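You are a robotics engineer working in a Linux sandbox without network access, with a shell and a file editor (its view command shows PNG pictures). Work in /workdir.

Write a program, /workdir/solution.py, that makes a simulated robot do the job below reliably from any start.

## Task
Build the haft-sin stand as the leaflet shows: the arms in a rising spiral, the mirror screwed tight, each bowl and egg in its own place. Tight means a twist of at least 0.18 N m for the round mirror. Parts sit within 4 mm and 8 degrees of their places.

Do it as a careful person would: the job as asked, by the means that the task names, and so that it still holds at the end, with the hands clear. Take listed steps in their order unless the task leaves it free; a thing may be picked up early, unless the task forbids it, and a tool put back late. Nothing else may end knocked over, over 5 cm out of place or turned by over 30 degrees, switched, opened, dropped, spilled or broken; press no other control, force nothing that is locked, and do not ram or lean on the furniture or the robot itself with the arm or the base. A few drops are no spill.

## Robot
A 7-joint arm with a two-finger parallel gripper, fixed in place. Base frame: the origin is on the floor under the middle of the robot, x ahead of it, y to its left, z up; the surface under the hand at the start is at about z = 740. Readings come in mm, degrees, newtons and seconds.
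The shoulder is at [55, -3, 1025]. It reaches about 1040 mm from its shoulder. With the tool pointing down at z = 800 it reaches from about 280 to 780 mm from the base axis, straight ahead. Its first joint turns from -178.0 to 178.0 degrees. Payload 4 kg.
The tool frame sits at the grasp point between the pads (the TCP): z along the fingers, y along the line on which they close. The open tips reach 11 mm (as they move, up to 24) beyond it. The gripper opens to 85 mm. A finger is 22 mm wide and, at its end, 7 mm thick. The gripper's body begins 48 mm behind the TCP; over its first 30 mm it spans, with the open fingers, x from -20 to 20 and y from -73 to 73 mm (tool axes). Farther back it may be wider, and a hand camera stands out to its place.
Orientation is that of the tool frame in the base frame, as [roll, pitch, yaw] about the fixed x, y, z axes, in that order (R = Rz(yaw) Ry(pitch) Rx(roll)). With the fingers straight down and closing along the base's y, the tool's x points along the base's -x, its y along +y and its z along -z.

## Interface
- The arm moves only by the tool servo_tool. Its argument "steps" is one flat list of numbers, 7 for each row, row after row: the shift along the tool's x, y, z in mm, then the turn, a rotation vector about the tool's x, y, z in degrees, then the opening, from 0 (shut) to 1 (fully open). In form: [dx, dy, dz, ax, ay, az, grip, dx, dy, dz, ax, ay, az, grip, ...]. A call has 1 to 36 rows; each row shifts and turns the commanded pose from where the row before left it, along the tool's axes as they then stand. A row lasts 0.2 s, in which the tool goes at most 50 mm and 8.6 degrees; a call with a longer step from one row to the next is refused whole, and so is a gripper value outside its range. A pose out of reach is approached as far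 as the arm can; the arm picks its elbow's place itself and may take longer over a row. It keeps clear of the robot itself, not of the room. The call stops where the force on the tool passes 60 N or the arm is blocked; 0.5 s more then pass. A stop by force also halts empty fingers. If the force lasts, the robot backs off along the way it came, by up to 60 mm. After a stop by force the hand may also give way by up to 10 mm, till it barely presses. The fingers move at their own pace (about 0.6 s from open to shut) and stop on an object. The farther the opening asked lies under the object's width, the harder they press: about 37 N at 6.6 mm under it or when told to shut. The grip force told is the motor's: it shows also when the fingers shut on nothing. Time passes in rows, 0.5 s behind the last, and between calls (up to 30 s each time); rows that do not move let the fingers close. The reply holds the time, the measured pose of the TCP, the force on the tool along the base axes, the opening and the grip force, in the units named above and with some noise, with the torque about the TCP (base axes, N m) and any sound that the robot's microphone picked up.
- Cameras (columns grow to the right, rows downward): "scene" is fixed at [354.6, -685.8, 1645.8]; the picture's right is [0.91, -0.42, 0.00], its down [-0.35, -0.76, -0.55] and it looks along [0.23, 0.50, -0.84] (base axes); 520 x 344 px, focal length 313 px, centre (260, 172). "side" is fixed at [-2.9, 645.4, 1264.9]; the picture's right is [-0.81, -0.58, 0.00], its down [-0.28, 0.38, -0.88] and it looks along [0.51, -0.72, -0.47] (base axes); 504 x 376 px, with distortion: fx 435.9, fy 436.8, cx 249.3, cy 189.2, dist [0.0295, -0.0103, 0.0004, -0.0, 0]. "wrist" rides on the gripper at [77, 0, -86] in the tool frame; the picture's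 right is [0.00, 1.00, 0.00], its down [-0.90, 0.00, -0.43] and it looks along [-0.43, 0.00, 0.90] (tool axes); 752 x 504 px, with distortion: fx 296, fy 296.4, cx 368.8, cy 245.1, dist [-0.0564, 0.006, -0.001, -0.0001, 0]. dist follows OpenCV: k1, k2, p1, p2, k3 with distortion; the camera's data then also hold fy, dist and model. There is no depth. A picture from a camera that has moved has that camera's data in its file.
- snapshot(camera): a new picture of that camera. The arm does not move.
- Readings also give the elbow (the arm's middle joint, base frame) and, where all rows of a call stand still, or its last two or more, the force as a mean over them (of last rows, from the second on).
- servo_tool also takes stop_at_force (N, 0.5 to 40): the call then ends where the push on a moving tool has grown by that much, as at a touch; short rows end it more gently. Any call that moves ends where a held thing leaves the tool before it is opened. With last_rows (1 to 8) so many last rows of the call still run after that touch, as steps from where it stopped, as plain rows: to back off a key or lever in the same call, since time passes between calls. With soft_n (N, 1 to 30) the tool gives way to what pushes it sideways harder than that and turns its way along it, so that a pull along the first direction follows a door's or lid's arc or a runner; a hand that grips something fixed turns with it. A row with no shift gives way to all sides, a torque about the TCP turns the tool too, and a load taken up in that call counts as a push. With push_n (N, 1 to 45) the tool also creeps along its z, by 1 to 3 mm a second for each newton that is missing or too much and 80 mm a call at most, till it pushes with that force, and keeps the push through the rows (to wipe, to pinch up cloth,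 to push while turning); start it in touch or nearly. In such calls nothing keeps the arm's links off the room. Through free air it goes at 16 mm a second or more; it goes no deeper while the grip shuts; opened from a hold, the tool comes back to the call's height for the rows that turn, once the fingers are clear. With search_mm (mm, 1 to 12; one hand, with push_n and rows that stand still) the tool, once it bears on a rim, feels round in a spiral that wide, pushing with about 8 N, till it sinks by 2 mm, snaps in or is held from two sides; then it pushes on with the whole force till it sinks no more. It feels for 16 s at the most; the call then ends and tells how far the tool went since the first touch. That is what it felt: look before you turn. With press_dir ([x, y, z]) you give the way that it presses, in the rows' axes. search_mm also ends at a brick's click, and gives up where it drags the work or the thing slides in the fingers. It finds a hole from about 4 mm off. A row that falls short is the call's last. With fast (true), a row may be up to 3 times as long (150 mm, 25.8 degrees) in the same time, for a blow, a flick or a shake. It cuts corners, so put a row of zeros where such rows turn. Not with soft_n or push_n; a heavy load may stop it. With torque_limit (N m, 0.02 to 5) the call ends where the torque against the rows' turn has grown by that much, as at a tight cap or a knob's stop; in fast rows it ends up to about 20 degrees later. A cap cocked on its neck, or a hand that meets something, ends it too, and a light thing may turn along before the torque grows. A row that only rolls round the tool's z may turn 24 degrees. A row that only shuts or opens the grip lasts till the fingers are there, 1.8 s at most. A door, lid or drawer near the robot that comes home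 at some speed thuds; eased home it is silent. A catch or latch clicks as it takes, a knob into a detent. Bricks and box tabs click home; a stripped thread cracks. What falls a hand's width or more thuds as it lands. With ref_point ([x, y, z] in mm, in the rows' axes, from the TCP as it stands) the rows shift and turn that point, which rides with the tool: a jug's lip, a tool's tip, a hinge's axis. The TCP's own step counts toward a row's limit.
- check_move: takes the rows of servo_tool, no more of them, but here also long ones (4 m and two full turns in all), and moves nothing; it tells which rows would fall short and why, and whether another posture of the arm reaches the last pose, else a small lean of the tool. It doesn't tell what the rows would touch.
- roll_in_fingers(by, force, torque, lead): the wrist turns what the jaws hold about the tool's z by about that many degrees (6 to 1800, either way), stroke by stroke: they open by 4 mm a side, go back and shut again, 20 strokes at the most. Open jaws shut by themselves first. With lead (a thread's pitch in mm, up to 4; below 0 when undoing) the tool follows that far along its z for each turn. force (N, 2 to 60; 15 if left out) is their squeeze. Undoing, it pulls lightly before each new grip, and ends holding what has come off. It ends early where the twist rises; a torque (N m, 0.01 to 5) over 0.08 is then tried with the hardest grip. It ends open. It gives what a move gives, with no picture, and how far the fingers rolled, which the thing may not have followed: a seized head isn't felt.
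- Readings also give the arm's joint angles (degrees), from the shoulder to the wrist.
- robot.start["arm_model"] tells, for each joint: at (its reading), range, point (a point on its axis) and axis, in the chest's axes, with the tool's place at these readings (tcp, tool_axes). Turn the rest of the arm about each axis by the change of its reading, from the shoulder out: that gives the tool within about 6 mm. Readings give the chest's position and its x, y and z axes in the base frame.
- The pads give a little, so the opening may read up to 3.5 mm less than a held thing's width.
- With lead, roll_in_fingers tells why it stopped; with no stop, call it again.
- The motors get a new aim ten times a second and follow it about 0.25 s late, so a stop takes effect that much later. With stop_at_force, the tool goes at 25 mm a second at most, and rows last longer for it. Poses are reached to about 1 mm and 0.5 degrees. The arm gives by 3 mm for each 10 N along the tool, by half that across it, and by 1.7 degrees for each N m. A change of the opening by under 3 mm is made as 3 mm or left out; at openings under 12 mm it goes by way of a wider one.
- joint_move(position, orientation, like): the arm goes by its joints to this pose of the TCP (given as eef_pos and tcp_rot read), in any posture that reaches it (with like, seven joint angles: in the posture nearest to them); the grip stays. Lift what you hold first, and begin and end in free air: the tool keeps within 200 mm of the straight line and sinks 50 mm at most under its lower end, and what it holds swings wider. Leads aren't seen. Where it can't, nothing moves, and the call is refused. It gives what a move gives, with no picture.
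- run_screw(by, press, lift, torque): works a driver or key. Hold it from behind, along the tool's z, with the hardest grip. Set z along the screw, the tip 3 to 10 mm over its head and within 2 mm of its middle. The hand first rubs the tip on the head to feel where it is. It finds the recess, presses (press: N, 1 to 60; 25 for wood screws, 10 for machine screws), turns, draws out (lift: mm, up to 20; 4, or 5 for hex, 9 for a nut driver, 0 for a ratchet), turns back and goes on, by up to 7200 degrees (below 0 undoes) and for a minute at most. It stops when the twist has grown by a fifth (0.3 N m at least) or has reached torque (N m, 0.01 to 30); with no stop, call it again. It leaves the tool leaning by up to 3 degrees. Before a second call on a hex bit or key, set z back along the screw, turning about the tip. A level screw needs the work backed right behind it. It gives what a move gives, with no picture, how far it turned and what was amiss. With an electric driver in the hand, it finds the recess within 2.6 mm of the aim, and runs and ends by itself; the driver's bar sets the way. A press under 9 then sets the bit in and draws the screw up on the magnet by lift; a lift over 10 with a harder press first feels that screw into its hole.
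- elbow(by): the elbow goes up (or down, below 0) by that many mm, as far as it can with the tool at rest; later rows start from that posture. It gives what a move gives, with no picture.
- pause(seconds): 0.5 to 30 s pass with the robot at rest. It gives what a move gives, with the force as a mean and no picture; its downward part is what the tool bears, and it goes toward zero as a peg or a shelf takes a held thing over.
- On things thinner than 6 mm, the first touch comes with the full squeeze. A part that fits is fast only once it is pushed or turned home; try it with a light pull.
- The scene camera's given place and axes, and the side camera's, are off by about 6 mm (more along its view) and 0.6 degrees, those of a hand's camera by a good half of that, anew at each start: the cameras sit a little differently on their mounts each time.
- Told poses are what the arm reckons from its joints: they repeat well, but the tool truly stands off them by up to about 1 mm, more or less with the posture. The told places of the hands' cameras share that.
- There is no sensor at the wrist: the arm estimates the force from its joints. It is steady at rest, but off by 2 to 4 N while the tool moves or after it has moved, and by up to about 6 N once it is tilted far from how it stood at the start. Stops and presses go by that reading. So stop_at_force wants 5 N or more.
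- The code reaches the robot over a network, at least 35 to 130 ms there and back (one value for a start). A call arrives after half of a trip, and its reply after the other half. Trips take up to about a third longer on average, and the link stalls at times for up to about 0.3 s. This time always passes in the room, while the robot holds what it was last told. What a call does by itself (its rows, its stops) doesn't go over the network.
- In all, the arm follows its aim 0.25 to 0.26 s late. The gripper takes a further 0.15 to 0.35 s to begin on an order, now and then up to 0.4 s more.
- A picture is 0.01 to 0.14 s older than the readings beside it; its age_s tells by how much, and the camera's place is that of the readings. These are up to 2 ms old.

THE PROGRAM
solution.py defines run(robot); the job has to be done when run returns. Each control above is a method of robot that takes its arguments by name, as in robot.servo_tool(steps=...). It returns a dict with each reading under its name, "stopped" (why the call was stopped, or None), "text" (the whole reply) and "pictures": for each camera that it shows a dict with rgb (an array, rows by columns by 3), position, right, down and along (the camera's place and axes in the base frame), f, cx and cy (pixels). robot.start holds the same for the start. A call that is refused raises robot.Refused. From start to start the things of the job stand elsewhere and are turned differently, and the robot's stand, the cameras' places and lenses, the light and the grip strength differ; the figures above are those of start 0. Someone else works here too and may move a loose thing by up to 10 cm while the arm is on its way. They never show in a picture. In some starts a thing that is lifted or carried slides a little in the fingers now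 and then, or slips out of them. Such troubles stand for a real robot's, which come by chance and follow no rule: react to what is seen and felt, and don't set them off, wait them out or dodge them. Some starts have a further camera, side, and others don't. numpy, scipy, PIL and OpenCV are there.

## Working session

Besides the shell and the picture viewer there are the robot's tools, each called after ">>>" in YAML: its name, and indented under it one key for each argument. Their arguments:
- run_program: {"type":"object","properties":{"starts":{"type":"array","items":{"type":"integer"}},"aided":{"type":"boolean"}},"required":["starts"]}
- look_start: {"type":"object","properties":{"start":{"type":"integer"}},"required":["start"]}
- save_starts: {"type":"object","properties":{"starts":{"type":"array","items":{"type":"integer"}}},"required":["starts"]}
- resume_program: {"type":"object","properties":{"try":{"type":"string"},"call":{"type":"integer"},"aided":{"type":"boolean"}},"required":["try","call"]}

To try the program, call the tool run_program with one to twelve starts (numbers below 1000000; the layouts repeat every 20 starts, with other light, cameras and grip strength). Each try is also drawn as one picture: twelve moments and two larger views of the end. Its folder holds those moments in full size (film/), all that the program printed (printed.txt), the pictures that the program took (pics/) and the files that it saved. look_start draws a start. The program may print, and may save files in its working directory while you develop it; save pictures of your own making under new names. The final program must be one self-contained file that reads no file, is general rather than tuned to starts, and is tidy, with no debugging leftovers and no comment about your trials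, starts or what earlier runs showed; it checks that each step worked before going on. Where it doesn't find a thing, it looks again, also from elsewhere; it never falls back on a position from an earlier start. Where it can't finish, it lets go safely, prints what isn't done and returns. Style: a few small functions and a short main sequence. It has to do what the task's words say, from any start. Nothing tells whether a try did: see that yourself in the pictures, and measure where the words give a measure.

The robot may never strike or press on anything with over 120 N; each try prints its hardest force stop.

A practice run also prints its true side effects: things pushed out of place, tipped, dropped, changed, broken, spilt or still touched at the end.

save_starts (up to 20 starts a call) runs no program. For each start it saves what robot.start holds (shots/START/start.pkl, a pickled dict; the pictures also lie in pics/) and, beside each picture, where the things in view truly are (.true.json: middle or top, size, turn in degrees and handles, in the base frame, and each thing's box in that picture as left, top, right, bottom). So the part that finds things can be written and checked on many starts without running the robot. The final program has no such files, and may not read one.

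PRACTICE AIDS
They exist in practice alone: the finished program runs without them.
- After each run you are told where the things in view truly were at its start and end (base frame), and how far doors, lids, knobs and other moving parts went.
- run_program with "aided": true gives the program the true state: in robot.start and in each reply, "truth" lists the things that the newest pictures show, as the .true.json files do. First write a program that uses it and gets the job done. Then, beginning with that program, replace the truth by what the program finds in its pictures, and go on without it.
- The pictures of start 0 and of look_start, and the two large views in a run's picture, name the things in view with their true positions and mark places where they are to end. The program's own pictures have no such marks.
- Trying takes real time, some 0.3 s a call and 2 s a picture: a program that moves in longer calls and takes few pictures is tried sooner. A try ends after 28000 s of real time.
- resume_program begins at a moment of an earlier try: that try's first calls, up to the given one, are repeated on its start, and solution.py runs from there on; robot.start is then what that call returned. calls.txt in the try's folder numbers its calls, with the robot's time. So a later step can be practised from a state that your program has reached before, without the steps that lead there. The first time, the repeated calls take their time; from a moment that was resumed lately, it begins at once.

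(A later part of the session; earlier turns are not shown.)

```bash
cd /workdir; ls dev/src; wc -l dev/src/*.py; ls runs | tail -15
```

```text
a_geometry.py
b_hand.py
c_parts.py
d_vision.py
e_scene.py
f_job.py
  118 dev/src/a_geometry.py
  153 dev/src/b_hand.py
  147 dev/src/c_parts.py
  262 dev/src/d_vision.py
  240 dev/src/e_scene.py
  468 dev/src/f_job.py
 1388 total
038_start70
039_start61
040_start63
041_start63
042_start62
043_start80
043_start81
043_start82
043_start83
043_start84
043_start85
043_start86
043_start87
043_start88
043_start89
```

```bash
cd /workdir; cat dev/src/f_job.py
```

```text
# ---------------------------------------------------------------- planning a grasp

@dataclass
class Grasp:
    tool: np.ndarray  # the tool's pose in the frame of the part
    width: float
    gap: float


def grasp(pinch, side=0, lean=0, depth=None):
    """The grasp with the hand's camera toward this side of the part, and its fingers swung that way by lean."""
    rotation, depth = pointing(side, lean), depth or pinch.depth
    z = max(pinch.z, 1.5 - depth * rotation[2, 2] + 11 * abs(rotation[2, 0]))
    tcp = [pinch.x, 0, z] + (depth - tip_reach(pinch.width)) * rotation[:, 2]
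    return Grasp(frame(tcp, rotation), pinch.width, pinch.gap)


def grasps(shape):
    """The grasps with which a part can be put in its place."""
    pinch = shape.pinches[0]
    if shape is ARM:
        return [grasp(pinch, side, lean) for side in (0, 180) for lean in range(-40, 41, 5)]
    if shape is MIRROR:
        return [grasp(pinch)]
    return [grasp(pinch, 0, lean, depth) for depth in (None, 6) for lean in range(-24, 25, 6)]


def spare_grasps(shape):
    """Further grasps, for a part that has fallen over or lies in a tight corner."""
    if shape is ARM:
        return [grasp(*way) for way in product(shape.pinches[1:], range(0, 360, 20), range(-40, 41, 20))]
    leans = range(50 if shape is MIRROR else 0, 180, 10)
    return [grasp(pinch, 90, sign * lean, 5) for pinch, lean, sign in product(shape.pinches, leans, (-1, 1))]


def run_in(part, pose):
    """From how high above this pose the part has to come straight down; it may have to clear the post."""
    return max(17, 895 - pose[2, 3]) if part.shape in (ARM, MIRROR) and pose[2, 3] > 774 else 22


def awkwardness(scene, part, pose, hold):
    """The cost of holding the part at this pose and of going straight up from there; inf if it can't be done."""
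    hand, tool = scene.hand, pose @ hold.tool
    if tool[2, 2] > -0.45 or not hand.can_leave(tool, run_in(part, pose)):
        return np.inf
    points, solids = hand_points(hold.gap), scene.solids(part, tool)
    shut = apply(tool, hand_points(hold.width))
    under = max(0, part.shape.lowest(pose) + 1 - shut[:, 2].min())
    if under > 3 or scene.off_slab(np.vstack([shut, apply(tool, points)])) < 1:
        return np.inf
    way = [hand.eased(lifted(tool, height)) for height in (0, 30, 70, 120)]
    room = min(apply(tool, points[points[:, 2] < -45])[:, 2].min() - SLAB,
               *(clearance(apply(p, points), solids) for p in way))
    overhang = (points @ tool[:3, :3].T @ (-scene.base.pose[:3, 0] - 0.36 * UP)).max()  # toward the leaflet
    leaning = 180 - tilt(tool) + norm(change_between(tool, way[-1])[3:])
    return np.inf if room < 1 else max(0, 9 - room) ** 2 + 30 * under + 0.3 * (max(0, overhang - 35) + leaning)


def cheapest(options):
    return min(options, key=lambda option: option[0], default=(np.inf, None))


def easiest(scene, part, pose, hold, yaw=0):
    """The cost and the pose of the easiest among the turns of the part that come to the same.

    Other things being equal, it is the one that has the hand nearest to this yaw.
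    """
    poses = [pose @ upright(0, 0, 0, spin) for spin in range(0, 360, max(10, part.shape.turns.stop))]
    return cheapest((awkwardness(scene, part, p, hold) + 0.005 * abs(scene.hand.polar(p @ hold.tool)[5] - yaw), p)
                    for p in poses)


def costs(scene, parts, goals):
    """For each part, goal and grasp the cost of the move; a shallow grasp costs more."""
    holds = grasps(parts[0].shape)
    picks = [[easiest(scene, part, part.pose, hold)[0] for hold in holds] for part in parts]
    puts = [[easiest(scene, parts[0], goal, hold)[0] for hold in holds] for goal in goals]
    return np.array(picks)[:, None] + np.array(puts) + [6 * hold.tool[2, 3] for hold in holds]


def parking(scene, part, hold):
    """The cost and the pose of the best way to set a part down on the tray.

    If it can't be turned upright at once, it is laid with its top toward the robot, for the next grasp.
    """
    shape, options = part.shape, []
    turns = product((0, 180), [0]) if shape is ARM else product(range(0, 360, 30), (0, 75))
    for angles, spot in product(turns, scene.spots):
        pose = spot @ frame([0, 0, 0], turn("ZX", angles)) @ frame([-shape.pinches[0].x, 0, 0])
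        pose = lifted(pose, TRAY - shape.lowest(pose))
        radius, azimuth = scene.hand.polar(spot)[:2]
        if scene.room(part, pose) > 6:
            extra = 0.1 * abs(radius - 520) + 3 * angles[1] + 50 * pose[:3, 2] @ unit(azimuth)
            options.append((awkwardness(scene, part, pose, hold) + extra, pose))
    return cheapest(options)


def rescue(scene, part):
    """The cost and the grasp of the best way to get a part onto the tray, however it lies."""
    picks = [(easiest(scene, part, part.pose, hold)[0] + extra, hold)
             for kind, extra in ((grasps, 0), (spare_grasps, 10)) for hold in kind(part.shape)]
    return cheapest((cost + parking(scene, part, hold)[0], hold) for cost, hold in picks if np.isfinite(cost))


# ---------------------------------------------------------------- handling the parts

class Handler:
    """Picks parts up, carries them and sets them down."""

    def __init__(self, robot):
        self.hand = Hand(robot)
        self.scene = Scene(self.hand)
        self.look = self.scene.eye.look
        self.holding, self.hold = None, None  # the part in the fingers, and the grasp as last measured
        self.tried = []                       # parts and their grasps; a new try prefers another grasp

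    def locate(self, part, views):
        score, pose = best_fit(views, part.shape, [part.pose], lattice(6 / len(views)))
        print("D   locate", round(score, 2), round(support(views[-1:], part.shape, pose), 2), change_between(part.pose, pose)[[0, 1, 5]])  #D
        part.pose = pose if support(views[-1:], part.shape, pose) > 0.33 else None
        if part.pose is None:
            raise Trouble(f"{part.name} is not where it was")

    def pick(self, part, hold, yaw=0):
        """Comes down on the part in stages, with a look at each, and grips it."""
        hand = self.hand
        part.pose = easiest(self.scene, part, part.pose, hold, yaw)[1]
        print("D pick", part.name, round(awkwardness(self.scene, part, part.pose, hold), 1), hold.width, hand.polar(part.pose @ hold.tool).round(), hand.reply["time_s"])  #D
        hand.jaws(85)
        hand.travel(lifted(part.pose @ hold.tool, 85))
        views = [self.look()]
        self.locate(part, views)
        hand.jaws(hold.gap)
        for height in 48, 0:
            hand.slide(lifted(part.pose @ hold.tool, height), 4, stop_at_force=10)
            views.append(self.look())
            self.locate(part, views)
        tool = part.pose @ hold.tool
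        if apart(hand.pose, tool) > 9:
            raise Trouble(f"the fingers do not get down to {part.name}")
        hand.expect(hand.slide(lifted(tool, max(0, hand.pose[2, 3] - tool[2, 3] - 1.5)), 1))
        self.grip(part, hold)
        self.holding = part
        print("D   grip", hand.width, hand.reply["grasp_force"], change_between(tool, hand.pose))  #D
        if part.shape is ARM and part.on_tray():
            self.scene.spots.append(ARM.middle(part.pose))

    def grip(self, part, hold):
        self.hand.jaws(0)
        if abs(self.hand.width - hold.width) > 3.5:
            raise Trouble(f"the fingers did not get {part.name}")
        self.hold = hold

    def check_grip(self):
        if abs(self.hand.width - self.hold.width) > 5:
            raise Trouble(f"{self.holding.name} has slipped")

    def check_hold(self):
        """Measures how the upright part lies in the fingers, and gives the picture."""
        part, view = self.holding, self.look()
        pose, pivot = view.tool @ inv(self.hold.tool), part.shape.middle(np.eye(4))
        self.check_grip()
        fits = []
        for shift, swing in ((1.5, 0), (1.5, 5)) if part.shape is ARM else ((0, 0), (1.5, 0)):  # the likelier first
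            slips = [pose @ pivot @ nudge([0, 0, z, 0, 5 * k, 0]) @ inv(pivot)
                     for z in np.arange(-14, 3, 1.5) for k in range(-swing, swing + 1)]
            play = shift, 0.5, 1.5, 0, swing, 0
            fits.append(best_fit([view], part.shape, slips, lattice(2 * shift), play, starts=4))
        score, part.pose = fits[int(fits[1][0] > fits[0][0] + 0.05)]
        print("D   hold", np.round([f[0] for f in fits], 2).tolist(), change_between(pose, part.pose)[[0, 1, 2, 4]], self.hand.width)  #D
        if score < 0.28:
            raise Trouble(f"{part.name} is not held well")
        self.hold = replace(self.hold, tool=inv(part.pose) @ view.tool)
        return view

    def carry(self, goal):
        """Takes the held part to this pose, over the table and as low as the things on the way allow."""
        hand, part, tool = self.hand, self.holding, goal @ self.hold.tool
        body = np.vstack([hand_points(self.hold.width), apply(inv(self.hold.tool), part.shape.edges[0, ::10])])
        solids, margin = self.scene.solids(part, tool, np.inf), 30 if self.scene.arms[0].placed else 110
        first, last = hand.polar(hand.pose), hand.polar(tool)
        bend = first + (last - first) * (0.3 if first[0] < last[0] else 0.7)
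        bend = [min(bend[0], 660), bend[1], min(first[2], last[2])]
        way = hand.route([first, np.r_[bend, first[3:]], np.r_[bend, last[3:]], last], [50, 5, np.inf, 20, 25, 40])
        for _ in range(2):
            way = [lifted(pose, headroom(apply(hand.eased(pose), body), solids, margin)) for pose in way]
        heights = [max(pose[2, 3] for pose in way[max(0, k - 1):k + 2]) for k in range(len(way))]
        print("D   carry", np.round(heights).astype(int).tolist())  #D
        hand.rise(heights[0])
        for pose, height in zip(way[1:], heights[1:]):
            self.check_grip()
            hand.fly(lifted(pose, height - pose[2, 3]))
            drop_test(self, part, [p is pose for p in way].index(True) / (len(way) - 1))  #D
        hand.expect(hand.slide(tool, stop_at_force=14))

    def lower(self, goal, beyond=6):
        """Lowers the held part slowly till it bears on something; gives how far that is above the goal."""
        hand, tool = self.hand, goal @ self.hold.tool
        while (above := hand.pose[2, 3] - tool[2, 3]) > -beyond:
            stage = above - 34 if above > 46 else 12 if above > 23 else min(above, 0) - 12
            if not hand.slide(lifted(tool, stage), 1, stop_at_force=9):
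                break
        print("D   lower", round(hand.pose[2, 3] - tool[2, 3], 1), change_between(tool, hand.pose), hand.reply["ft_force"], bool(hand.reply["stopped"]))  #D
        self.check_grip()
        return hand.pose[2, 3] - tool[2, 3]

    def let_go(self, rise=60):
        self.holding = None
        self.hand.jaws(self.hold.gap)
        self.hand.expect(self.hand.slide(lifted(self.hand.pose, rise), 10))

    def set_down(self):
        """Puts the held part on a free spot of the tray."""
        part = self.holding
        cost, pose = parking(self.scene, part, self.hold)
        if np.isinf(cost):
            raise Trouble(f"there is no spot to set {part.name} down")
        print("D   park", round(cost), round(tilt(pose)), self.hand.polar(pose @ self.hold.tool).round())  #D
        self.carry(lifted(pose, 25))
        self.lower(pose, 50)
        part.pose = pose
        self.let_go()

    def move_to_tray(self, part):
        """Takes a part that has fallen, or lies too far off, to a handier spot; or first one that hems it in."""
        near = [p for p in self.scene.known(self.scene.base) if not p.placed and apart(p.pose, part.pose) < 100]
        for mover in sorted(near, key=lambda p: apart(p.pose, part.pose)):
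            cost, hold = rescue(self.scene, mover)
            if np.isfinite(cost):
                self.pick(mover, hold)
                self.set_down()
                return
        raise Trouble(f"there is no way to grasp {part.name}")

    def fetch(self, part, goal):
        """Picks the part up in a grasp that suits the goal; if there is none, it is first set down nearer."""
        if part.pose is None:
            raise Trouble(f"{part.name} is not to be seen")
        options = costs(self.scene, [part], [goal])[0, 0]
        if np.isinf(options.min()):
            self.move_to_tray(part)
            options = costs(self.scene, [part], [goal])[0, 0]
        if np.isinf(options.min()):
            raise Trouble(f"there is no way to put {part.name} in its place")
        choice = np.argmin([cost + 8 * self.tried.count((part, k)) for k, cost in enumerate(options)])
        self.tried.append((part, choice))
        hold = grasps(part.shape)[choice]
        self.pick(part, hold, self.hand.polar(easiest(self.scene, part, goal, hold)[1] @ hold.tool)[5])

    def clear_hand(self):
        """Sets down what is still held, on the tray or else on what is under it, and raises the open hand."""
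        hand = self.hand
        hand.rest()
        if self.holding and hand.width > 3:
            if abs(hand.width - self.hold.width) > 5:  # caught at another place, so it may hang this much lower
                self.hold = Grasp(lifted(self.hold.tool, 45), hand.width, min(85, hand.width + 20))
            with suppress(Trouble):
                self.set_down()
        if self.holding and hand.width > 3:
            hand.slide(lifted(hand.pose, TABLE - hand.pose[2, 3]), 8, stop_at_force=9)
        self.holding = None
        if not hand.opening:
            hand.jaws(min(85, hand.width + 20))
        hand.rise(TRANSIT)
        hand.jaws(85)


# ---------------------------------------------------------------- building the stand

class Builder(Handler):
    """Puts the parts together."""

    def __init__(self, robot):
        super().__init__(robot)
        self.tight = False
        self.twists = []  # as read while the mirror is turned; it turns freely for most of them

    def insert(self, place):
        """Brings the held part to a place, given in the frame of the base, and seats it."""
        hand, part, base = self.hand, self.holding, self.scene.base
        rise = run_in(part, base.pose @ place)
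        print("D insert", hand.polar(base.pose @ place @ self.hold.tool).round(), round(awkwardness(self.scene, part, base.pose @ place, self.hold), 1))  #D
        self.carry(lifted(base.pose @ place, rise))
        self.scene.check_base(self.check_hold())
        goal = base.pose @ place
        for _ in range(2):
            hand.expect(hand.slide(lifted(goal @ self.hold.tool, rise), 2))
        print("D   hover", change_between(lifted(base.pose @ place @ self.hold.tool, rise), hand.pose))  #D
        drop_test(self, part, 2)  #D
        if part.shape is ARM:
            hand.slide(lifted(goal @ self.hold.tool, rise - 30), 1, stop_at_force=9)
            drop_test(self, part, 3)  #D
            self.check_hold()
            if tilt(part.pose) > 5:
                raise Trouble("an arm catches on the post")
        for _ in range(3):
            if self.lower(goal) < 4.5:
                self.holding, part.pose = None, base.pose @ place
                return
            hand.servo([[0] * 6] * 3, push_n=8, search_mm=4, press_dir=(-hand.pose[2, :3]).tolist())
            print("D   search", str(hand.reply["stopped"])[:150])  #D
            goal[:2, 3] = (hand.pose @ inv(self.hold.tool))[:2, 3]
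        raise Trouble(f"{part.name} does not go home")

    def add(self, part, place):
        """Takes a part to its place on the stand, and looks whether it sits there."""
        base = self.scene.base
        self.fetch(part, base.pose @ place)
        self.insert(inv(base.pose) @ easiest(self.scene, part, base.pose @ place, self.hold)[1])
        self.let_go()
        score, pose = best_fit([self.look()], part.shape, [part.pose], play=(2, 2, 0, 0, 0, 3))
        print("D   placed", round(score, 2), change_between(part.pose, pose))  #D
        part.placed = score > 0.3 and apart(pose, part.pose) < 3.5
        if not part.placed:
            raise Trouble(f"{part.name} does not sit in its place")

    def add_arm(self, level):
        """The arm for this level is chosen so that the remaining ones are within reach, too."""
        scene, places = self.scene, [upright(0, 0, 36 + 14 * k, k * 360 / 7) for k in range(level, 7)]
        arms = scene.arms[level:]
        if any(arm.pose is None for arm in arms):
            raise Trouble("an arm is not to be seen")
        table = costs(scene, arms, [scene.base.pose @ place for place in places]).min(2)
        arm = arms[linear_sum_assignment(np.minimum(table, 1000 - np.arange(len(arms))).T)[1][0]]
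        scene.arms.remove(arm)
        scene.arms.insert(level, arm)
        self.add(arm, places[0])

    def wound_back(self, pose):
        """Of the mirror's two alike poses, the one from which the wrist can turn it clockwise the farther."""
        yaw = self.hand.polar(pose @ grasps(MIRROR)[0].tool)[5]
        return pose if -15 < yaw <= 165 else pose @ upright(0, 0, 0, 180)

    def stroke(self):
        """Turns the mirror clockwise by up to half a turn; True if the twist rises by 0.4 N m."""
        hand, free = self.hand, self.twists
        left, step = min(180, hand.polar(hand.pose)[5] + 165), 30
        while left > 1:
            step = min(step, left)
            hand.expect(hand.servo([[0, 0, 0, 0, 0, step / 4]] * 4, push_n=4))
            left -= step
            twist = hand.twist(3)
            if len(free) > 8 and twist > np.median(free) + 0.15:
                twist = hand.twist(10)
            rise = twist - np.median(free) if len(free) > 8 else 0
            print("D %.2f" % twist, end=" ")  #D
            if rise > 0.4:
                return True
            step = 8 if rise > 0.15 else 30
            free.append(twist)
        return False

    def leave_mirror(self):
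        """Lets go, rises clear of the disc, and looks by how much the mirror has lagged behind the fingers."""
        mirror, gripped = self.scene.mirror, self.hand.pose @ inv(self.hold.tool)
        foot = upright(*self.scene.base.pose[:2, 3], TABLE + 135.5, heading(gripped[:, 0]))
        self.let_go(82)
        poses = [foot @ upright(0, 0, 0, lag) for lag in range(-10, 51, 5)]
        score, pose = best_fit([self.look()], MIRROR, poses, play=(1, 1, 1, 0, 0, 10))
        _, _, rise, _, _, lag = change_between(foot, pose)
        mirror.pose, mirror.placed = foot @ upright(0, 0, np.clip(rise, -2, 2), lag), score > 0.3
        print("D   mirror", round(score, 2), pose[:3, 3] - foot[:3, 3], "z, lag, facing", np.array([gripped[2, 3], lag, (heading(pose[:, 0]) - heading(self.scene.base.pose[:, 0])) % 180 - 90]))  #D
        if not mirror.placed:
            raise Trouble("the mirror is not on the post")
        return lag

    def regrip_mirror(self):
        hand, mirror, hold = self.hand, self.scene.mirror, grasps(MIRROR)[0]
        tool = self.wound_back(mirror.pose) @ hold.tool
        hand.travel(lifted(tool, 82), tool[2, 3] + 82)
        hand.jaws(hold.gap)
        hand.expect(hand.slide(tool, 4, stop_at_force=10))
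        self.grip(mirror, hold)

    def add_mirror(self):
        """Sets the mirror on the stud and screws it down.

        It counts as tight on two signs in a row: the twist has risen, or the fingers have slipped round it.
        """
        mirror, base, signs = self.scene.mirror, self.scene.base, 0
        for _ in range(16):
            if mirror.placed:
                self.regrip_mirror()
            else:
                goal = self.wound_back(base.pose @ upright(0, 0, 138, 168))  # so that it ends facing the front
                self.fetch(mirror, goal)
                self.insert(inv(base.pose) @ goal)
            new = self.stroke() + int(self.leave_mirror() > 15)
            signs = signs + new if new else 0
            if signs > 1:
                self.tight = True
                return
        raise Trouble("the mirror does not get tight")

    def build(self):
        """Does what is still to do, in the leaflet's order."""
        scene = self.scene
        for level in range(7):
            if not scene.arms[level].placed:
                self.add_arm(level)
        if not self.tight:
            self.add_mirror()
            scene.inspect()
        for part in scene.bowls + scene.eggs:
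            if not part.placed:
                self.add(part, scene.place_of(part))
        scene.inspect()

    def work(self):
        """One round: a look at everything, then a stray part is brought back or the building goes on."""
        self.clear_hand()
        self.scene.find_all()
        strays = [p for p in self.scene.known(self.scene.base) if not p.placed and not p.on_tray()]
        if strays:
            self.move_to_tray(max(strays, key=lambda part: part.pose[2, 3]))
        else:
            self.build()

    def undone(self):
        missing = [f"{part.name} is not in place" for part in self.scene.parts if not part.placed]
        return list(dict.fromkeys(missing)) + ["the mirror is not tight"] * (not self.tight)


def run(robot):
    builder = Builder(robot)
    debug_start(builder)  #D
    for _ in range(ROUNDS):
        try:
            builder.work()
            if not builder.undone():
                print("The stand is built.")
                return
        except (Trouble, robot.Refused) as trouble:
            print("Trouble:", trouble)
            if debug_trouble(builder): return  #D
    with suppress(Trouble, robot.Refused):
        builder.clear_hand()
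    print("Not done:", "; ".join(builder.undone()) or "the last look at the stand failed")
import pickle, os  #D
RESUME, MAXT, _T = None, 5, []  #D
def debug_trouble(b):  #D
    sc = b.scene; print("D time", b.hand.reply["time_s"], b.hand.pose[:3, 3], b.hand.width)  #D
    pickle.dump(dict(parts=[(p.pose, p.placed) for p in [sc.base, *sc.arms, *sc.parts[7:]]], mount=sc.eye.mount, spots=sc.spots, tight=b.tight, twists=b.twists, hold=b.hold and (b.hold.tool, b.hold.width, b.hold.gap), opening=b.hand.opening, holding=b.holding and [*sc.arms, *sc.parts[7:]].index(b.holding)), open("state_%.0f.pkl" % b.hand.reply["time_s"], "wb"))  #D
    _T.append(1); return len(_T) >= MAXT  #D
def debug_start(b):  #D
    if RESUME is None: return  #D
    st, sc = pickle.loads(RESUME), b.scene  #D
    for p, (pose, placed) in zip([sc.base, *sc.parts], st["parts"]): p.pose, p.placed = pose, placed  #D
    sc.eye.mount, sc.eye.calibrated, sc.spots, b.tight, b.hold, b.hand.opening, b.twists = st["mount"], True, st["spots"], st["tight"], st.get("hold") and Grasp(*st["hold"]), st["opening"], st.get("twists", [])  #D
    b.holding = None if st["holding"] is None else sc.parts[st["holding"]]  #D
DROPS = {}  #D
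def drop_test(self, part, share):  #D
    todo = DROPS.get(part.name)  #D
    if todo and (todo[0] is None or share >= todo[0]):  #D
        if todo[0] is None:  #D
            if share == 2: todo.pop(0)  #D
            return  #D
        todo.pop(0); print("DROP", part.name, round(share, 2), (self.hand.pose @ inv(self.hold.tool))[:3, 3])  #D
        self.hand.jaws(min(85, self.hand.width + 8)); self.hand.rest(); self.hand.slide(lifted(self.hand.pose, 40)); self.hand.jaws(0); raise Trouble("test drop")  #D
np.set_printoptions(precision=1, suppress=True, linewidth=200)  #D
def xy(p): return np.array([*p[:2, 3], heading(p[:, 0])])  #D
_log = open("log.txt", "w")  #D
_print = print  #D
def print(*a, **k):  #D
    _print(*a, **k, file=_log, flush=True)  #D
    if a and not str(a[0]).startswith("D"): _print(*a, **k)  #D
```

```bash
cd /workdir; cat dev/src/a_geometry.py dev/src/b_hand.py dev/src/c_parts.py
```

```text
"""Builds the haft-sin stand: seven arms in a spiral, the mirror, seven bowls and four eggs.

Everything is found with the wrist camera, by fitting the outlines of the parts to its pictures.
Lengths are in mm and angles in degrees. A pose is a 4 x 4 matrix; a part's origin is at its foot.
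"""
import warnings
from contextlib import suppress
from dataclasses import dataclass, replace
from functools import lru_cache
from itertools import cycle, islice, product

import cv2
import numpy as np
from numpy.linalg import inv, norm
from scipy.ndimage import maximum_filter
from scipy.optimize import least_squares, linear_sum_assignment
from scipy.spatial.transform import Rotation

# The leaflet: the bowls from the lowest arm up, and each egg's hole across the front of the base.
BOWLS = ["sprouts", "samanu", "senjed", "garlic", "apple", "sumac", "coins"]
EGG_HOLES = {"yellow egg": -23, "blue egg": 23, "red egg": -69, "pink egg": 69}
COLOURS = {"sprouts": (10, -15, 14), "samanu": (31, 1, 13), "senjed": (26, 23, 28), "garlic": (48, -2, 3),
           "apple": (25, 37, 26), "sumac": (18, 18, -2), "coins": (32, 0, 38), "yellow egg": (45, -5, 55),
           "blue egg": (21, 17, -46), "red egg": (22, 40, 23), "pink egg": (39, 26, -6)}  # 0.6 L, a, b

TABLE, TRAY, SLAB, TRANSIT = 740.0, 746.0, 762.0, 1010.0  # heights
ROUNDS = 12  # of looking at everything and working on from there
UP = np.array([0.0, 0.0, 1.0])


class Trouble(Exception):
    """A step did not work."""


# ---------------------------------------------------------------- geometry

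def unit(deg):
    a = np.radians(deg)
    return np.stack([np.cos(a), np.sin(a), 0 * a], -1)


def wrap(deg):
    return (deg + 180) % 360 - 180


def heading(v):
    return np.degrees(np.arctan2(v[1], v[0]))


def tilt(pose):
    return np.degrees(np.arccos(np.clip(pose[2, 2], -1, 1)))


def turn(axes, deg):
    return Rotation.from_euler(axes, deg, degrees=True).as_matrix()


def angles_of(rotation, axes):
    with warnings.catch_warnings():
        warnings.simplefilter("ignore")  # in gimbal lock any of the equal answers will do
        return Rotation.from_matrix(rotation).as_euler(axes, degrees=True)


def frame(position, rotation=np.eye(3)):
    pose = np.eye(4)
    pose[:3, :3], pose[:3, 3] = rotation, position
    return pose


def upright(x, y, z, yaw=0.0):
    return frame([x, y, z], turn("z", yaw))


def lifted(pose, height):
    return frame(height * UP) @ pose


def nudge(change):
    """The pose for a shift and a rotation vector."""
    return frame(change[:3], Rotation.from_rotvec(change[3:], degrees=True).as_matrix())


def change_between(first, second):
    way = inv(first) @ second
    return np.r_[way[:3, 3], Rotation.from_matrix(way[:3, :3]).as_rotvec(degrees=True)]


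def pointing(yaw, lean=0.0):
    """The tool down, with its camera toward yaw and its fingertips swung that way by lean."""
    return turn("xyz", [180, -lean, yaw])


def apply(pose, points):
    return points @ pose[:3, :3].T + pose[:3, 3]


def apart(first, second):
    return norm(first[:3, 3] - second[:3, 3])


def beside(points, solids):
    """The level distances from points to upright cylinders: x, y, radius, top."""
    return np.hypot(points[:, :1] - solids[:, 0], points[:, 1:2] - solids[:, 1]) - solids[:, 2]


def clearance(points, solids):
    """The least distance, up to 15, from the points to the cylinders or the room under them."""
    points = points[points[:, 2] < solids[:, 3].max(initial=0) + 15]
    side, over = beside(points, solids), points[:, 2:] - solids[:, 3]
    outside = np.hypot(np.maximum(side, 0), np.maximum(over, 0))
    return (outside + np.minimum(np.maximum(side, over), 0)).min(initial=15)


def headroom(points, solids, margin=30):
    """How far the points have to rise to be well over the slab, and over the cylinders within margin."""
    under = np.where(beside(points, solids) < margin, solids[:, 3], 0).max(1, initial=SLAB)
    return max(0, (under + 15 - points[:, 2]).max())


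# ---------------------------------------------------------------- the hand

def tip_reach(width):
    """How far the fingertips stand beyond the TCP at this opening."""
    return np.sqrt(57 ** 2 - (width / 2 - 5.2) ** 2) - 32.3


def box(low, high, step):
    axes = [np.linspace(a, b, int(np.ceil((b - a) / step)) + 1) for a, b in zip(low, high)]
    points = np.stack(np.meshgrid(*axes), -1).reshape(-1, 3)
    return points[((points == low) | (points == high)).any(1)]


@lru_cache
def finger_boxes(width):
    g, t = width / 2, tip_reach(width)
    boxes = [box([-11, g, t - 38], [11, g + 7, t], 6), box([-11, g + 7, t - 38], [11, g + 14, t - 6], 8),
             box([-19.5, g, t - 56], [19.5, g + 15, t - 38], 10)]
    for y, z in np.linspace([g + 31, t - 41], [71, -92], 7):
        boxes.append(box([-14, y - 16, z], [14, y, z], 8))
    return boxes + [b * [1, -1, 1] for b in boxes]


@lru_cache
def hand_points(width):
    """Points on the fingers, the palm, the camera and the wrist, in the tool frame."""
    body = [box([-20, -40, -95], [20, 40, -48], 12), box([-55, -16, -128], [-32, 16, -82], 12),
            box([64, -15, -122], [100, 15, -82], 12), box([38, 0, -125], [64, 0, -105], 10),
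            box([40, -47, -170], [82, 47, -128], 20)]
    wrist = [38 * unit(np.arange(0, 360, 20)) - z * UP for z in (92, 110, 140, 180, 230)]
    return np.vstack(finger_boxes(width) + body + wrist)


class Hand:
    """Moves the arm and keeps its last readings."""

    def __init__(self, robot):
        self.robot, self.opening = robot, 85.0
        model = robot.start["arm_model"]
        joints, tcp = np.array(model["point"]), np.array(model["tcp"])
        shoulder = np.r_[joints[0, :2], joints[1, 2]]
        wrist = tcp + np.dot(joints[5] - tcp, model["axis"][6]) * np.array(model["axis"][6])
        self.upper, self.fore, self.wrist = norm(joints[3] - shoulder), norm(wrist - joints[3]), norm(tcp - wrist)
        self.shoulder = shoulder + robot.start["chest position"]
        self.read(robot.start)

    def read(self, reply):
        self.reply, self.width = reply, reply["grip_width"]
        self.pose = frame(reply["eef_pos"], turn("xyz", reply["tcp_rot"]))
        return not reply["stopped"]

    def polar(self, pose):
        """Radius, azimuth and height about the first joint, then roll, pitch and yaw from the azimuth."""
        v = pose[:3, 3] - self.shoulder
        roll, pitch, yaw = angles_of(pose[:3, :3], "xyz")
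        return np.array([norm(v[:2]), heading(v), pose[2, 3], roll % 360, pitch, wrap(yaw - heading(v))])

    def from_polar(self, radius, azimuth, z, roll=180, pitch=0, yaw=0):
        position = self.shoulder * [1, 1, 0] + radius * unit(azimuth) + z * UP
        return frame(position, turn("xyz", [roll, pitch, yaw + azimuth]))

    def posture(self, pose, spare=5.0):
        """Joint angles with the elbow straight up, or None where the pose is out of range."""
        v = pose[:3, 3] - self.wrist * pose[:3, 2] - self.shoulder
        far, a, b = norm(v), self.upper, self.fore
        if not 260 < far < a + b - spare:
            return None
        elbow = np.arccos((far ** 2 - a ** 2 - b ** 2) / (2 * a * b))
        lift = np.arctan2(norm(v[:2]), v[2]) - np.arctan2(b * np.sin(elbow), a + b * np.cos(elbow))
        forearm = turn("ZY", [heading(v), np.degrees(lift + elbow)])
        roll, bend, spin = angles_of(forearm.T @ pose[:3, :3], "ZYZ")
        angles = [heading(v), np.degrees(lift), 0.0, np.degrees(elbow), -roll, bend, wrap(180 - spin)]
        return [float(a) for a in angles] if bend < 115 - spare and abs(angles[6]) < 173 - spare else None

    def eased(self, pose):
        """The pose, with the wrist tipped toward the robot as far as it takes to reach it."""
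        v, reach = pose[:3, 3] - self.shoulder, self.upper + self.fore - 2.5
        for tip in np.arange(0, 50, 0.5):
            rotation = nudge(np.r_[0, 0, 0, tip * unit(heading(v) - 90)])[:3, :3] @ pose[:3, :3]
            if norm(v - self.wrist * rotation[:, 2]) < reach:
                return frame(pose[:3, 3], rotation)
        raise Trouble("a pose is out of reach")

    def can_leave(self, pose, rise):
        """Whether the arm reaches the pose, can rise from it without tipping, and on up without a joint's flip."""
        low = self.posture(pose)
        if not low or not self.posture(lifted(pose, rise), 2.5):
            return False
        high = self.posture(self.eased(lifted(pose, TRANSIT - pose[2, 3])), -60)
        return bool(high) and abs(np.subtract(high, low)).max() < 90

    def servo(self, rows, **options):
        steps = [float(v) for row in rows for v in (*row, self.opening / 85)]
        return self.read(self.robot.servo_tool(steps=steps, **options))

    def slide(self, goal, step=25.0, **options):
        """A straight move to a pose; False if it was stopped on the way."""
        back = self.pose[:3, 3] - goal[:3, 3]
        swing = change_between(self.eased(frame(back) @ goal), self.pose)
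        count = int(np.clip(np.ceil(max(norm(back) / step, norm(swing) / 4)), 1, 36))
        poses = [self.eased(frame(t * back) @ goal) @ nudge(t * swing) for t in np.linspace(1, 0, count + 1)]
        return self.servo([change_between(a, b) for a, b in zip(poses, poses[1:])], **options)

    def expect(self, done):
        if not done:
            raise Trouble(f"a move was stopped ({self.reply['stopped']})")

    def fly(self, pose):
        """One move by the joints, which keeps the elbow up."""
        pose = self.eased(pose)
        angles = angles_of(pose[:3, :3], "xyz").tolist()
        like = self.posture(pose, 1.5)
        try:
            done = self.read(self.robot.joint_move(position=pose[:3, 3].tolist(), orientation=angles, like=like)
                             ) if like else self.slide(pose)
        except self.robot.Refused:
            done = self.slide(pose)
        self.expect(done)

    def route(self, stations, steps):
        """Poses from station to station, at most these steps apart; both are in polar form."""
        points = stations[:1]
        for a, b in zip(stations, stations[1:]):
            points += list(np.linspace(a, b, int(np.ceil(np.max(abs(b - a) / steps) + 0.99)))[1:])
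        return [self.from_polar(*point) for point in points]

    def rise(self, height):
        if self.pose[2, 3] < height - 3:
            self.expect(self.slide(lifted(self.pose, height - self.pose[2, 3]), 15, stop_at_force=20))

    def travel(self, goal, height=TRANSIT):
        """Straight up to this height of the TCP, across, and gently down to the goal."""
        self.rise(height)
        stations = [self.polar(self.pose), self.polar(lifted(goal, max(0, height - goal[2, 3])))]
        if abs(stations[1][5] - stations[0][5]) > 45:
            stations[1:1] = [np.r_[min(p[0], 480), p[1:]] for p in stations]
        for pose in self.route(stations, [150, 25, 120, 20, 25, 70])[1:]:
            self.fly(pose)
        if goal[2, 3] < height:
            self.expect(self.slide(goal, stop_at_force=14))

    def jaws(self, width):
        self.opening = width
        self.servo([[0] * 6])

    def rest(self):
        self.read(self.robot.pause(seconds=0.5))
        return self.reply

    def twist(self, samples):
        """The mean torque about the vertical, at rest."""
        return np.mean([self.rest()["ft_torque"][2] for _ in range(samples)])


# ---------------------------------------------------------------- the parts

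@dataclass
class Pinch:
    """A place at which the pads can take a part."""
    x: float
    z: float
    depth: float  # how far the fingertips go beyond it
    width: float
    gap: float    # the opening with which the fingers come and go


@dataclass(eq=False)
class Shape:
    edges: np.ndarray  # points, normals and, along creases, tangents
    solids: list       # upright cylinders that enclose it: x, y, radius, bottom, top
    circles: list      # level circles by which it is spotted: x, y, z, radius
    turns: range       # the headings at which it looks different
    pinches: list      # the usual one first
    floor: float = TRAY
    gilt: int = 0      # so many of the first points lie on a thin gold line
    discs: tuple = ()  # level discs that hide the edges behind them: z, radius

    def spot(self, pose):
        return apply(pose, np.array(self.circles[0][:3]))

    def middle(self, pose):
        return pose @ frame([self.pinches[0].x, 0, self.pinches[0].z])

    def lowest(self, pose):
        return apply(pose, self.edges[0])[:, 2].min()


@dataclass(eq=False)
class Part:
    name: str
    shape: Shape
    pose: np.ndarray = None  # None while it is not found
    placed: bool = False

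    def on_tray(self):
        return tilt(self.pose) < 7 and abs(self.pose[2, 3] - TRAY) < 2.5

    def solids(self):
        """Upright cylinders that enclose it as it stands: x, y, radius, top."""
        local = np.array(self.shape.solids, float)
        foot, head = (apply(self.pose, local[:, [0, 1, end]]) for end in (3, 4))
        return np.c_[(foot + head)[:, :2] / 2, local[:, 2] + norm((head - foot)[:, :2], axis=1) / 2,
                     np.maximum(foot, head)[:, 2] + local[:, 2] * norm(self.pose[:2, 2])]


def crease(points, normals=UP):
    """A sharp edge along the points, seen where a face with these normals would be."""
    return np.stack([points, normals + 0 * points, np.gradient(points, axis=0)])


def line(start, end, normal=UP):
    return crease(np.linspace(start, end, int(norm(np.subtract(end, start))) + 1), np.array(normal))


def circle(x, y, z, radius, outward=0, upward=1, gap=None):
    """A level round edge, with a gap for a bar toward that heading."""
    out = unit(np.linspace(0, 360, int(7 * radius)))
    edge = crease([x, y, z] + radius * out, outward * out + upward * UP)
    return edge if gap is None else edge[:, out @ unit(gap) < np.cos(6.5 / radius)]


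def polygon(corners, top=True):
    """The edges round a top, or round the foot of upright sides; the corners run anticlockwise."""
    return [line(a, b, UP if top else np.cross(b - a, UP))[:, 2:-2] for a, b in zip(corners, np.roll(corners, -1, 0))]


def lathe(radii, heights):
    """A smooth surface of revolution."""
    length = np.r_[0, np.cumsum(np.hypot(np.diff(radii), np.diff(heights)))]
    r, z = (np.interp(np.arange(0, length[-1], 0.8), length, v)[:, None, None] for v in (radii, heights))
    out = unit(np.arange(0, 360, 3))
    normals = (np.gradient(z, axis=0) * out - np.gradient(r, axis=0) * UP).reshape(-1, 3)
    points = (r * out + z * UP).reshape(-1, 3)
    return np.stack([points, normals / norm(normals, axis=1, keepdims=True), 0 * points])


def base_shape():
    """The marble slab, with its post at the origin and the holes toward x."""
    circles = [(0, 0, 22, 26)] + [(137, y, 22, 12.5) for y in EGG_HOLES.values()]
    corners = np.array([(-60, -95, 0), (160, -95, 0), (160, 95, 0), (-60, 95, 0)])
    edges = polygon(corners + 22 * UP) + polygon(corners, top=False) + [circle(*c) for c in circles]
    solids = [(0, 0, 24, 22, 36), (0, 0, 11, 36, 133), (0, 0, 3, 133, 147)]
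    return Shape(np.hstack(edges), solids, circles[::4], range(0, 360, 3), [], floor=TABLE)


def arm_shape():
    """A ring arm, with its seven-sided hub at the origin and its ring toward x."""
    edges = polygon(11.3 * unit((np.arange(7) + 0.5) * 360 / 7) + 14 * UP)
    edges += [circle(82, 0, 14, 18.2), circle(82, 0, 0, 18.2, -1, 0)]
    for z, top in (14, 1), (0, 0):
        edges += [circle(0, 0, z, 17, 1 - top, top, gap=0), circle(82, 0, z, 23.5, 1 - top, top, gap=180)]
        edges += [line((19, y, z), (57, y, z), UP if top else (0, y, 0)) for y in (-5, 5)]
    solids = [(0, 0, 17, 0, 14), (82, 0, 23.5, 0, 14)] + [(x, 0, 5.5, 0, 14) for x in range(20, 60, 6)]
    pinches = [Pinch(43, 9, 7.5, 10, 28), Pinch(82, 9, 5, 47, 59), Pinch(0, 9, 5, 34, 46)]
    return Shape(np.hstack(edges), solids, [(82, 0, 14, 21)], range(0, 360, 3), pinches)


def mirror_shape():
    """The socket, and over it the disc, which faces along y."""
    t = np.radians(np.arange(-90, 91, 10))
    rim = lathe(24 + 3 * np.cos(t), 3 * np.sin(t))[..., [0, 2, 1]]
    rim[0] += 52 * UP
    edges = [rim[:, rim[0, :, 2] > 38], lathe([14, 14], [0, 18]), circle(0, 0, 18, 14), circle(0, 0, 0, 14, 1, 0)]
    solids = [(0, 0, 14, 0, 28)] + [(x, 0, 5, 28, 52 + np.sqrt(28 ** 2 - x ** 2)) for x in range(-24, 25, 6)]
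    pinches = [Pinch(0, 13, 5, 28, 48), Pinch(0, 52, 5, 54, 68)]
    return Shape(np.hstack(edges), solids, [(0, 0, 18, 14), (0, 0, 52, 25.5)], range(0, 180, 5), pinches)


def bowl_shape(top=61, filling=(), discs=()):
    """A bowl, with the edges of what stands out of it."""
    rim = circle(0, 0, 33.7, 26.8, 1, 1.5)
    wall = lathe([20.5, 23.2, 25.6, 27.3, 28, 28], [7, 10, 14, 19, 24, 32])
    underside = [circle(0, 0, z, radius, 0.6, -1) for z, radius in ((0, 15.5), (8, 16.5), (8, 21.5), (33.5, 28))]
    edges = [rim, circle(0, 0, 33.5, 25.5), circle(0, 0, 33.5, 28, -1, 0), wall, lathe([16.5] * 2, [0, 6]), *underside]
    return Shape(np.hstack([*edges, *filling]), [(0, 0, 28, 0, 34), (0, 0, 22, 34, top)], [(0, 0, 33, 26.8)],
                 range(1), [Pinch(0, 27, 12, 56, 66)], gilt=rim.shape[1], discs=((10, 21), (20, 26), (33, 26), *discs))


def apple_edges():
    t = np.radians(np.arange(-35, 81, 5))
    z = np.cbrt(np.sin(t) * abs(np.sin(t)))
    return lathe(20.7 * np.cos(t) ** (2 / 3) * (1 + 0.06 * z), 46.3 + 17.9 * z)


def egg_shape():
    """An egg on its wooden foot, with the edges of its stripes."""
    t = np.radians(np.arange(45, 181, 5))
    edges = [lathe(17.25 * np.sin(t) * (1 + 0.11 * np.cos(t)), 31.4 - 24 * np.cos(t)), lathe([11, 11], [0, 10]),
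             circle(0, 0, 0, 11, 1, -0.35)]
    edges += [circle(0, 0, 37.5, 16.1, 1, 0.27), circle(0, 0, 35.8, 16.5, 1, 0.2), circle(0, 0, 24.5, 17.1, 1, -0.1)]
    solids = [(0, 0, 17.5, 0, 45), (0, 0, 12, 45, 55)]
    return Shape(np.hstack(edges), solids, [(0, 0, 30, 17.5)], range(1), [Pinch(0, 29, 13, 35, 44)],
                 discs=((20, 14), (29, 16)))


BASE, ARM, MIRROR, BOWL, EGG = base_shape(), arm_shape(), mirror_shape(), bowl_shape(), egg_shape()
FILLED = {"sprouts": bowl_shape(57, [circle(0, 0, 45.2, 24.4, 1, 0.6)], [(45, 23), (55, 24)]),
          "garlic": bowl_shape(60, [circle(0, 0, 45.5, 19.3, -1, 0), circle(0, 0, 34, 19.7, 1, 0)], [(44, 18.5)]),
          "apple": bowl_shape(62, [apple_edges()], [(41, 19.5), (48, 20), (55, 19.5)])}
```

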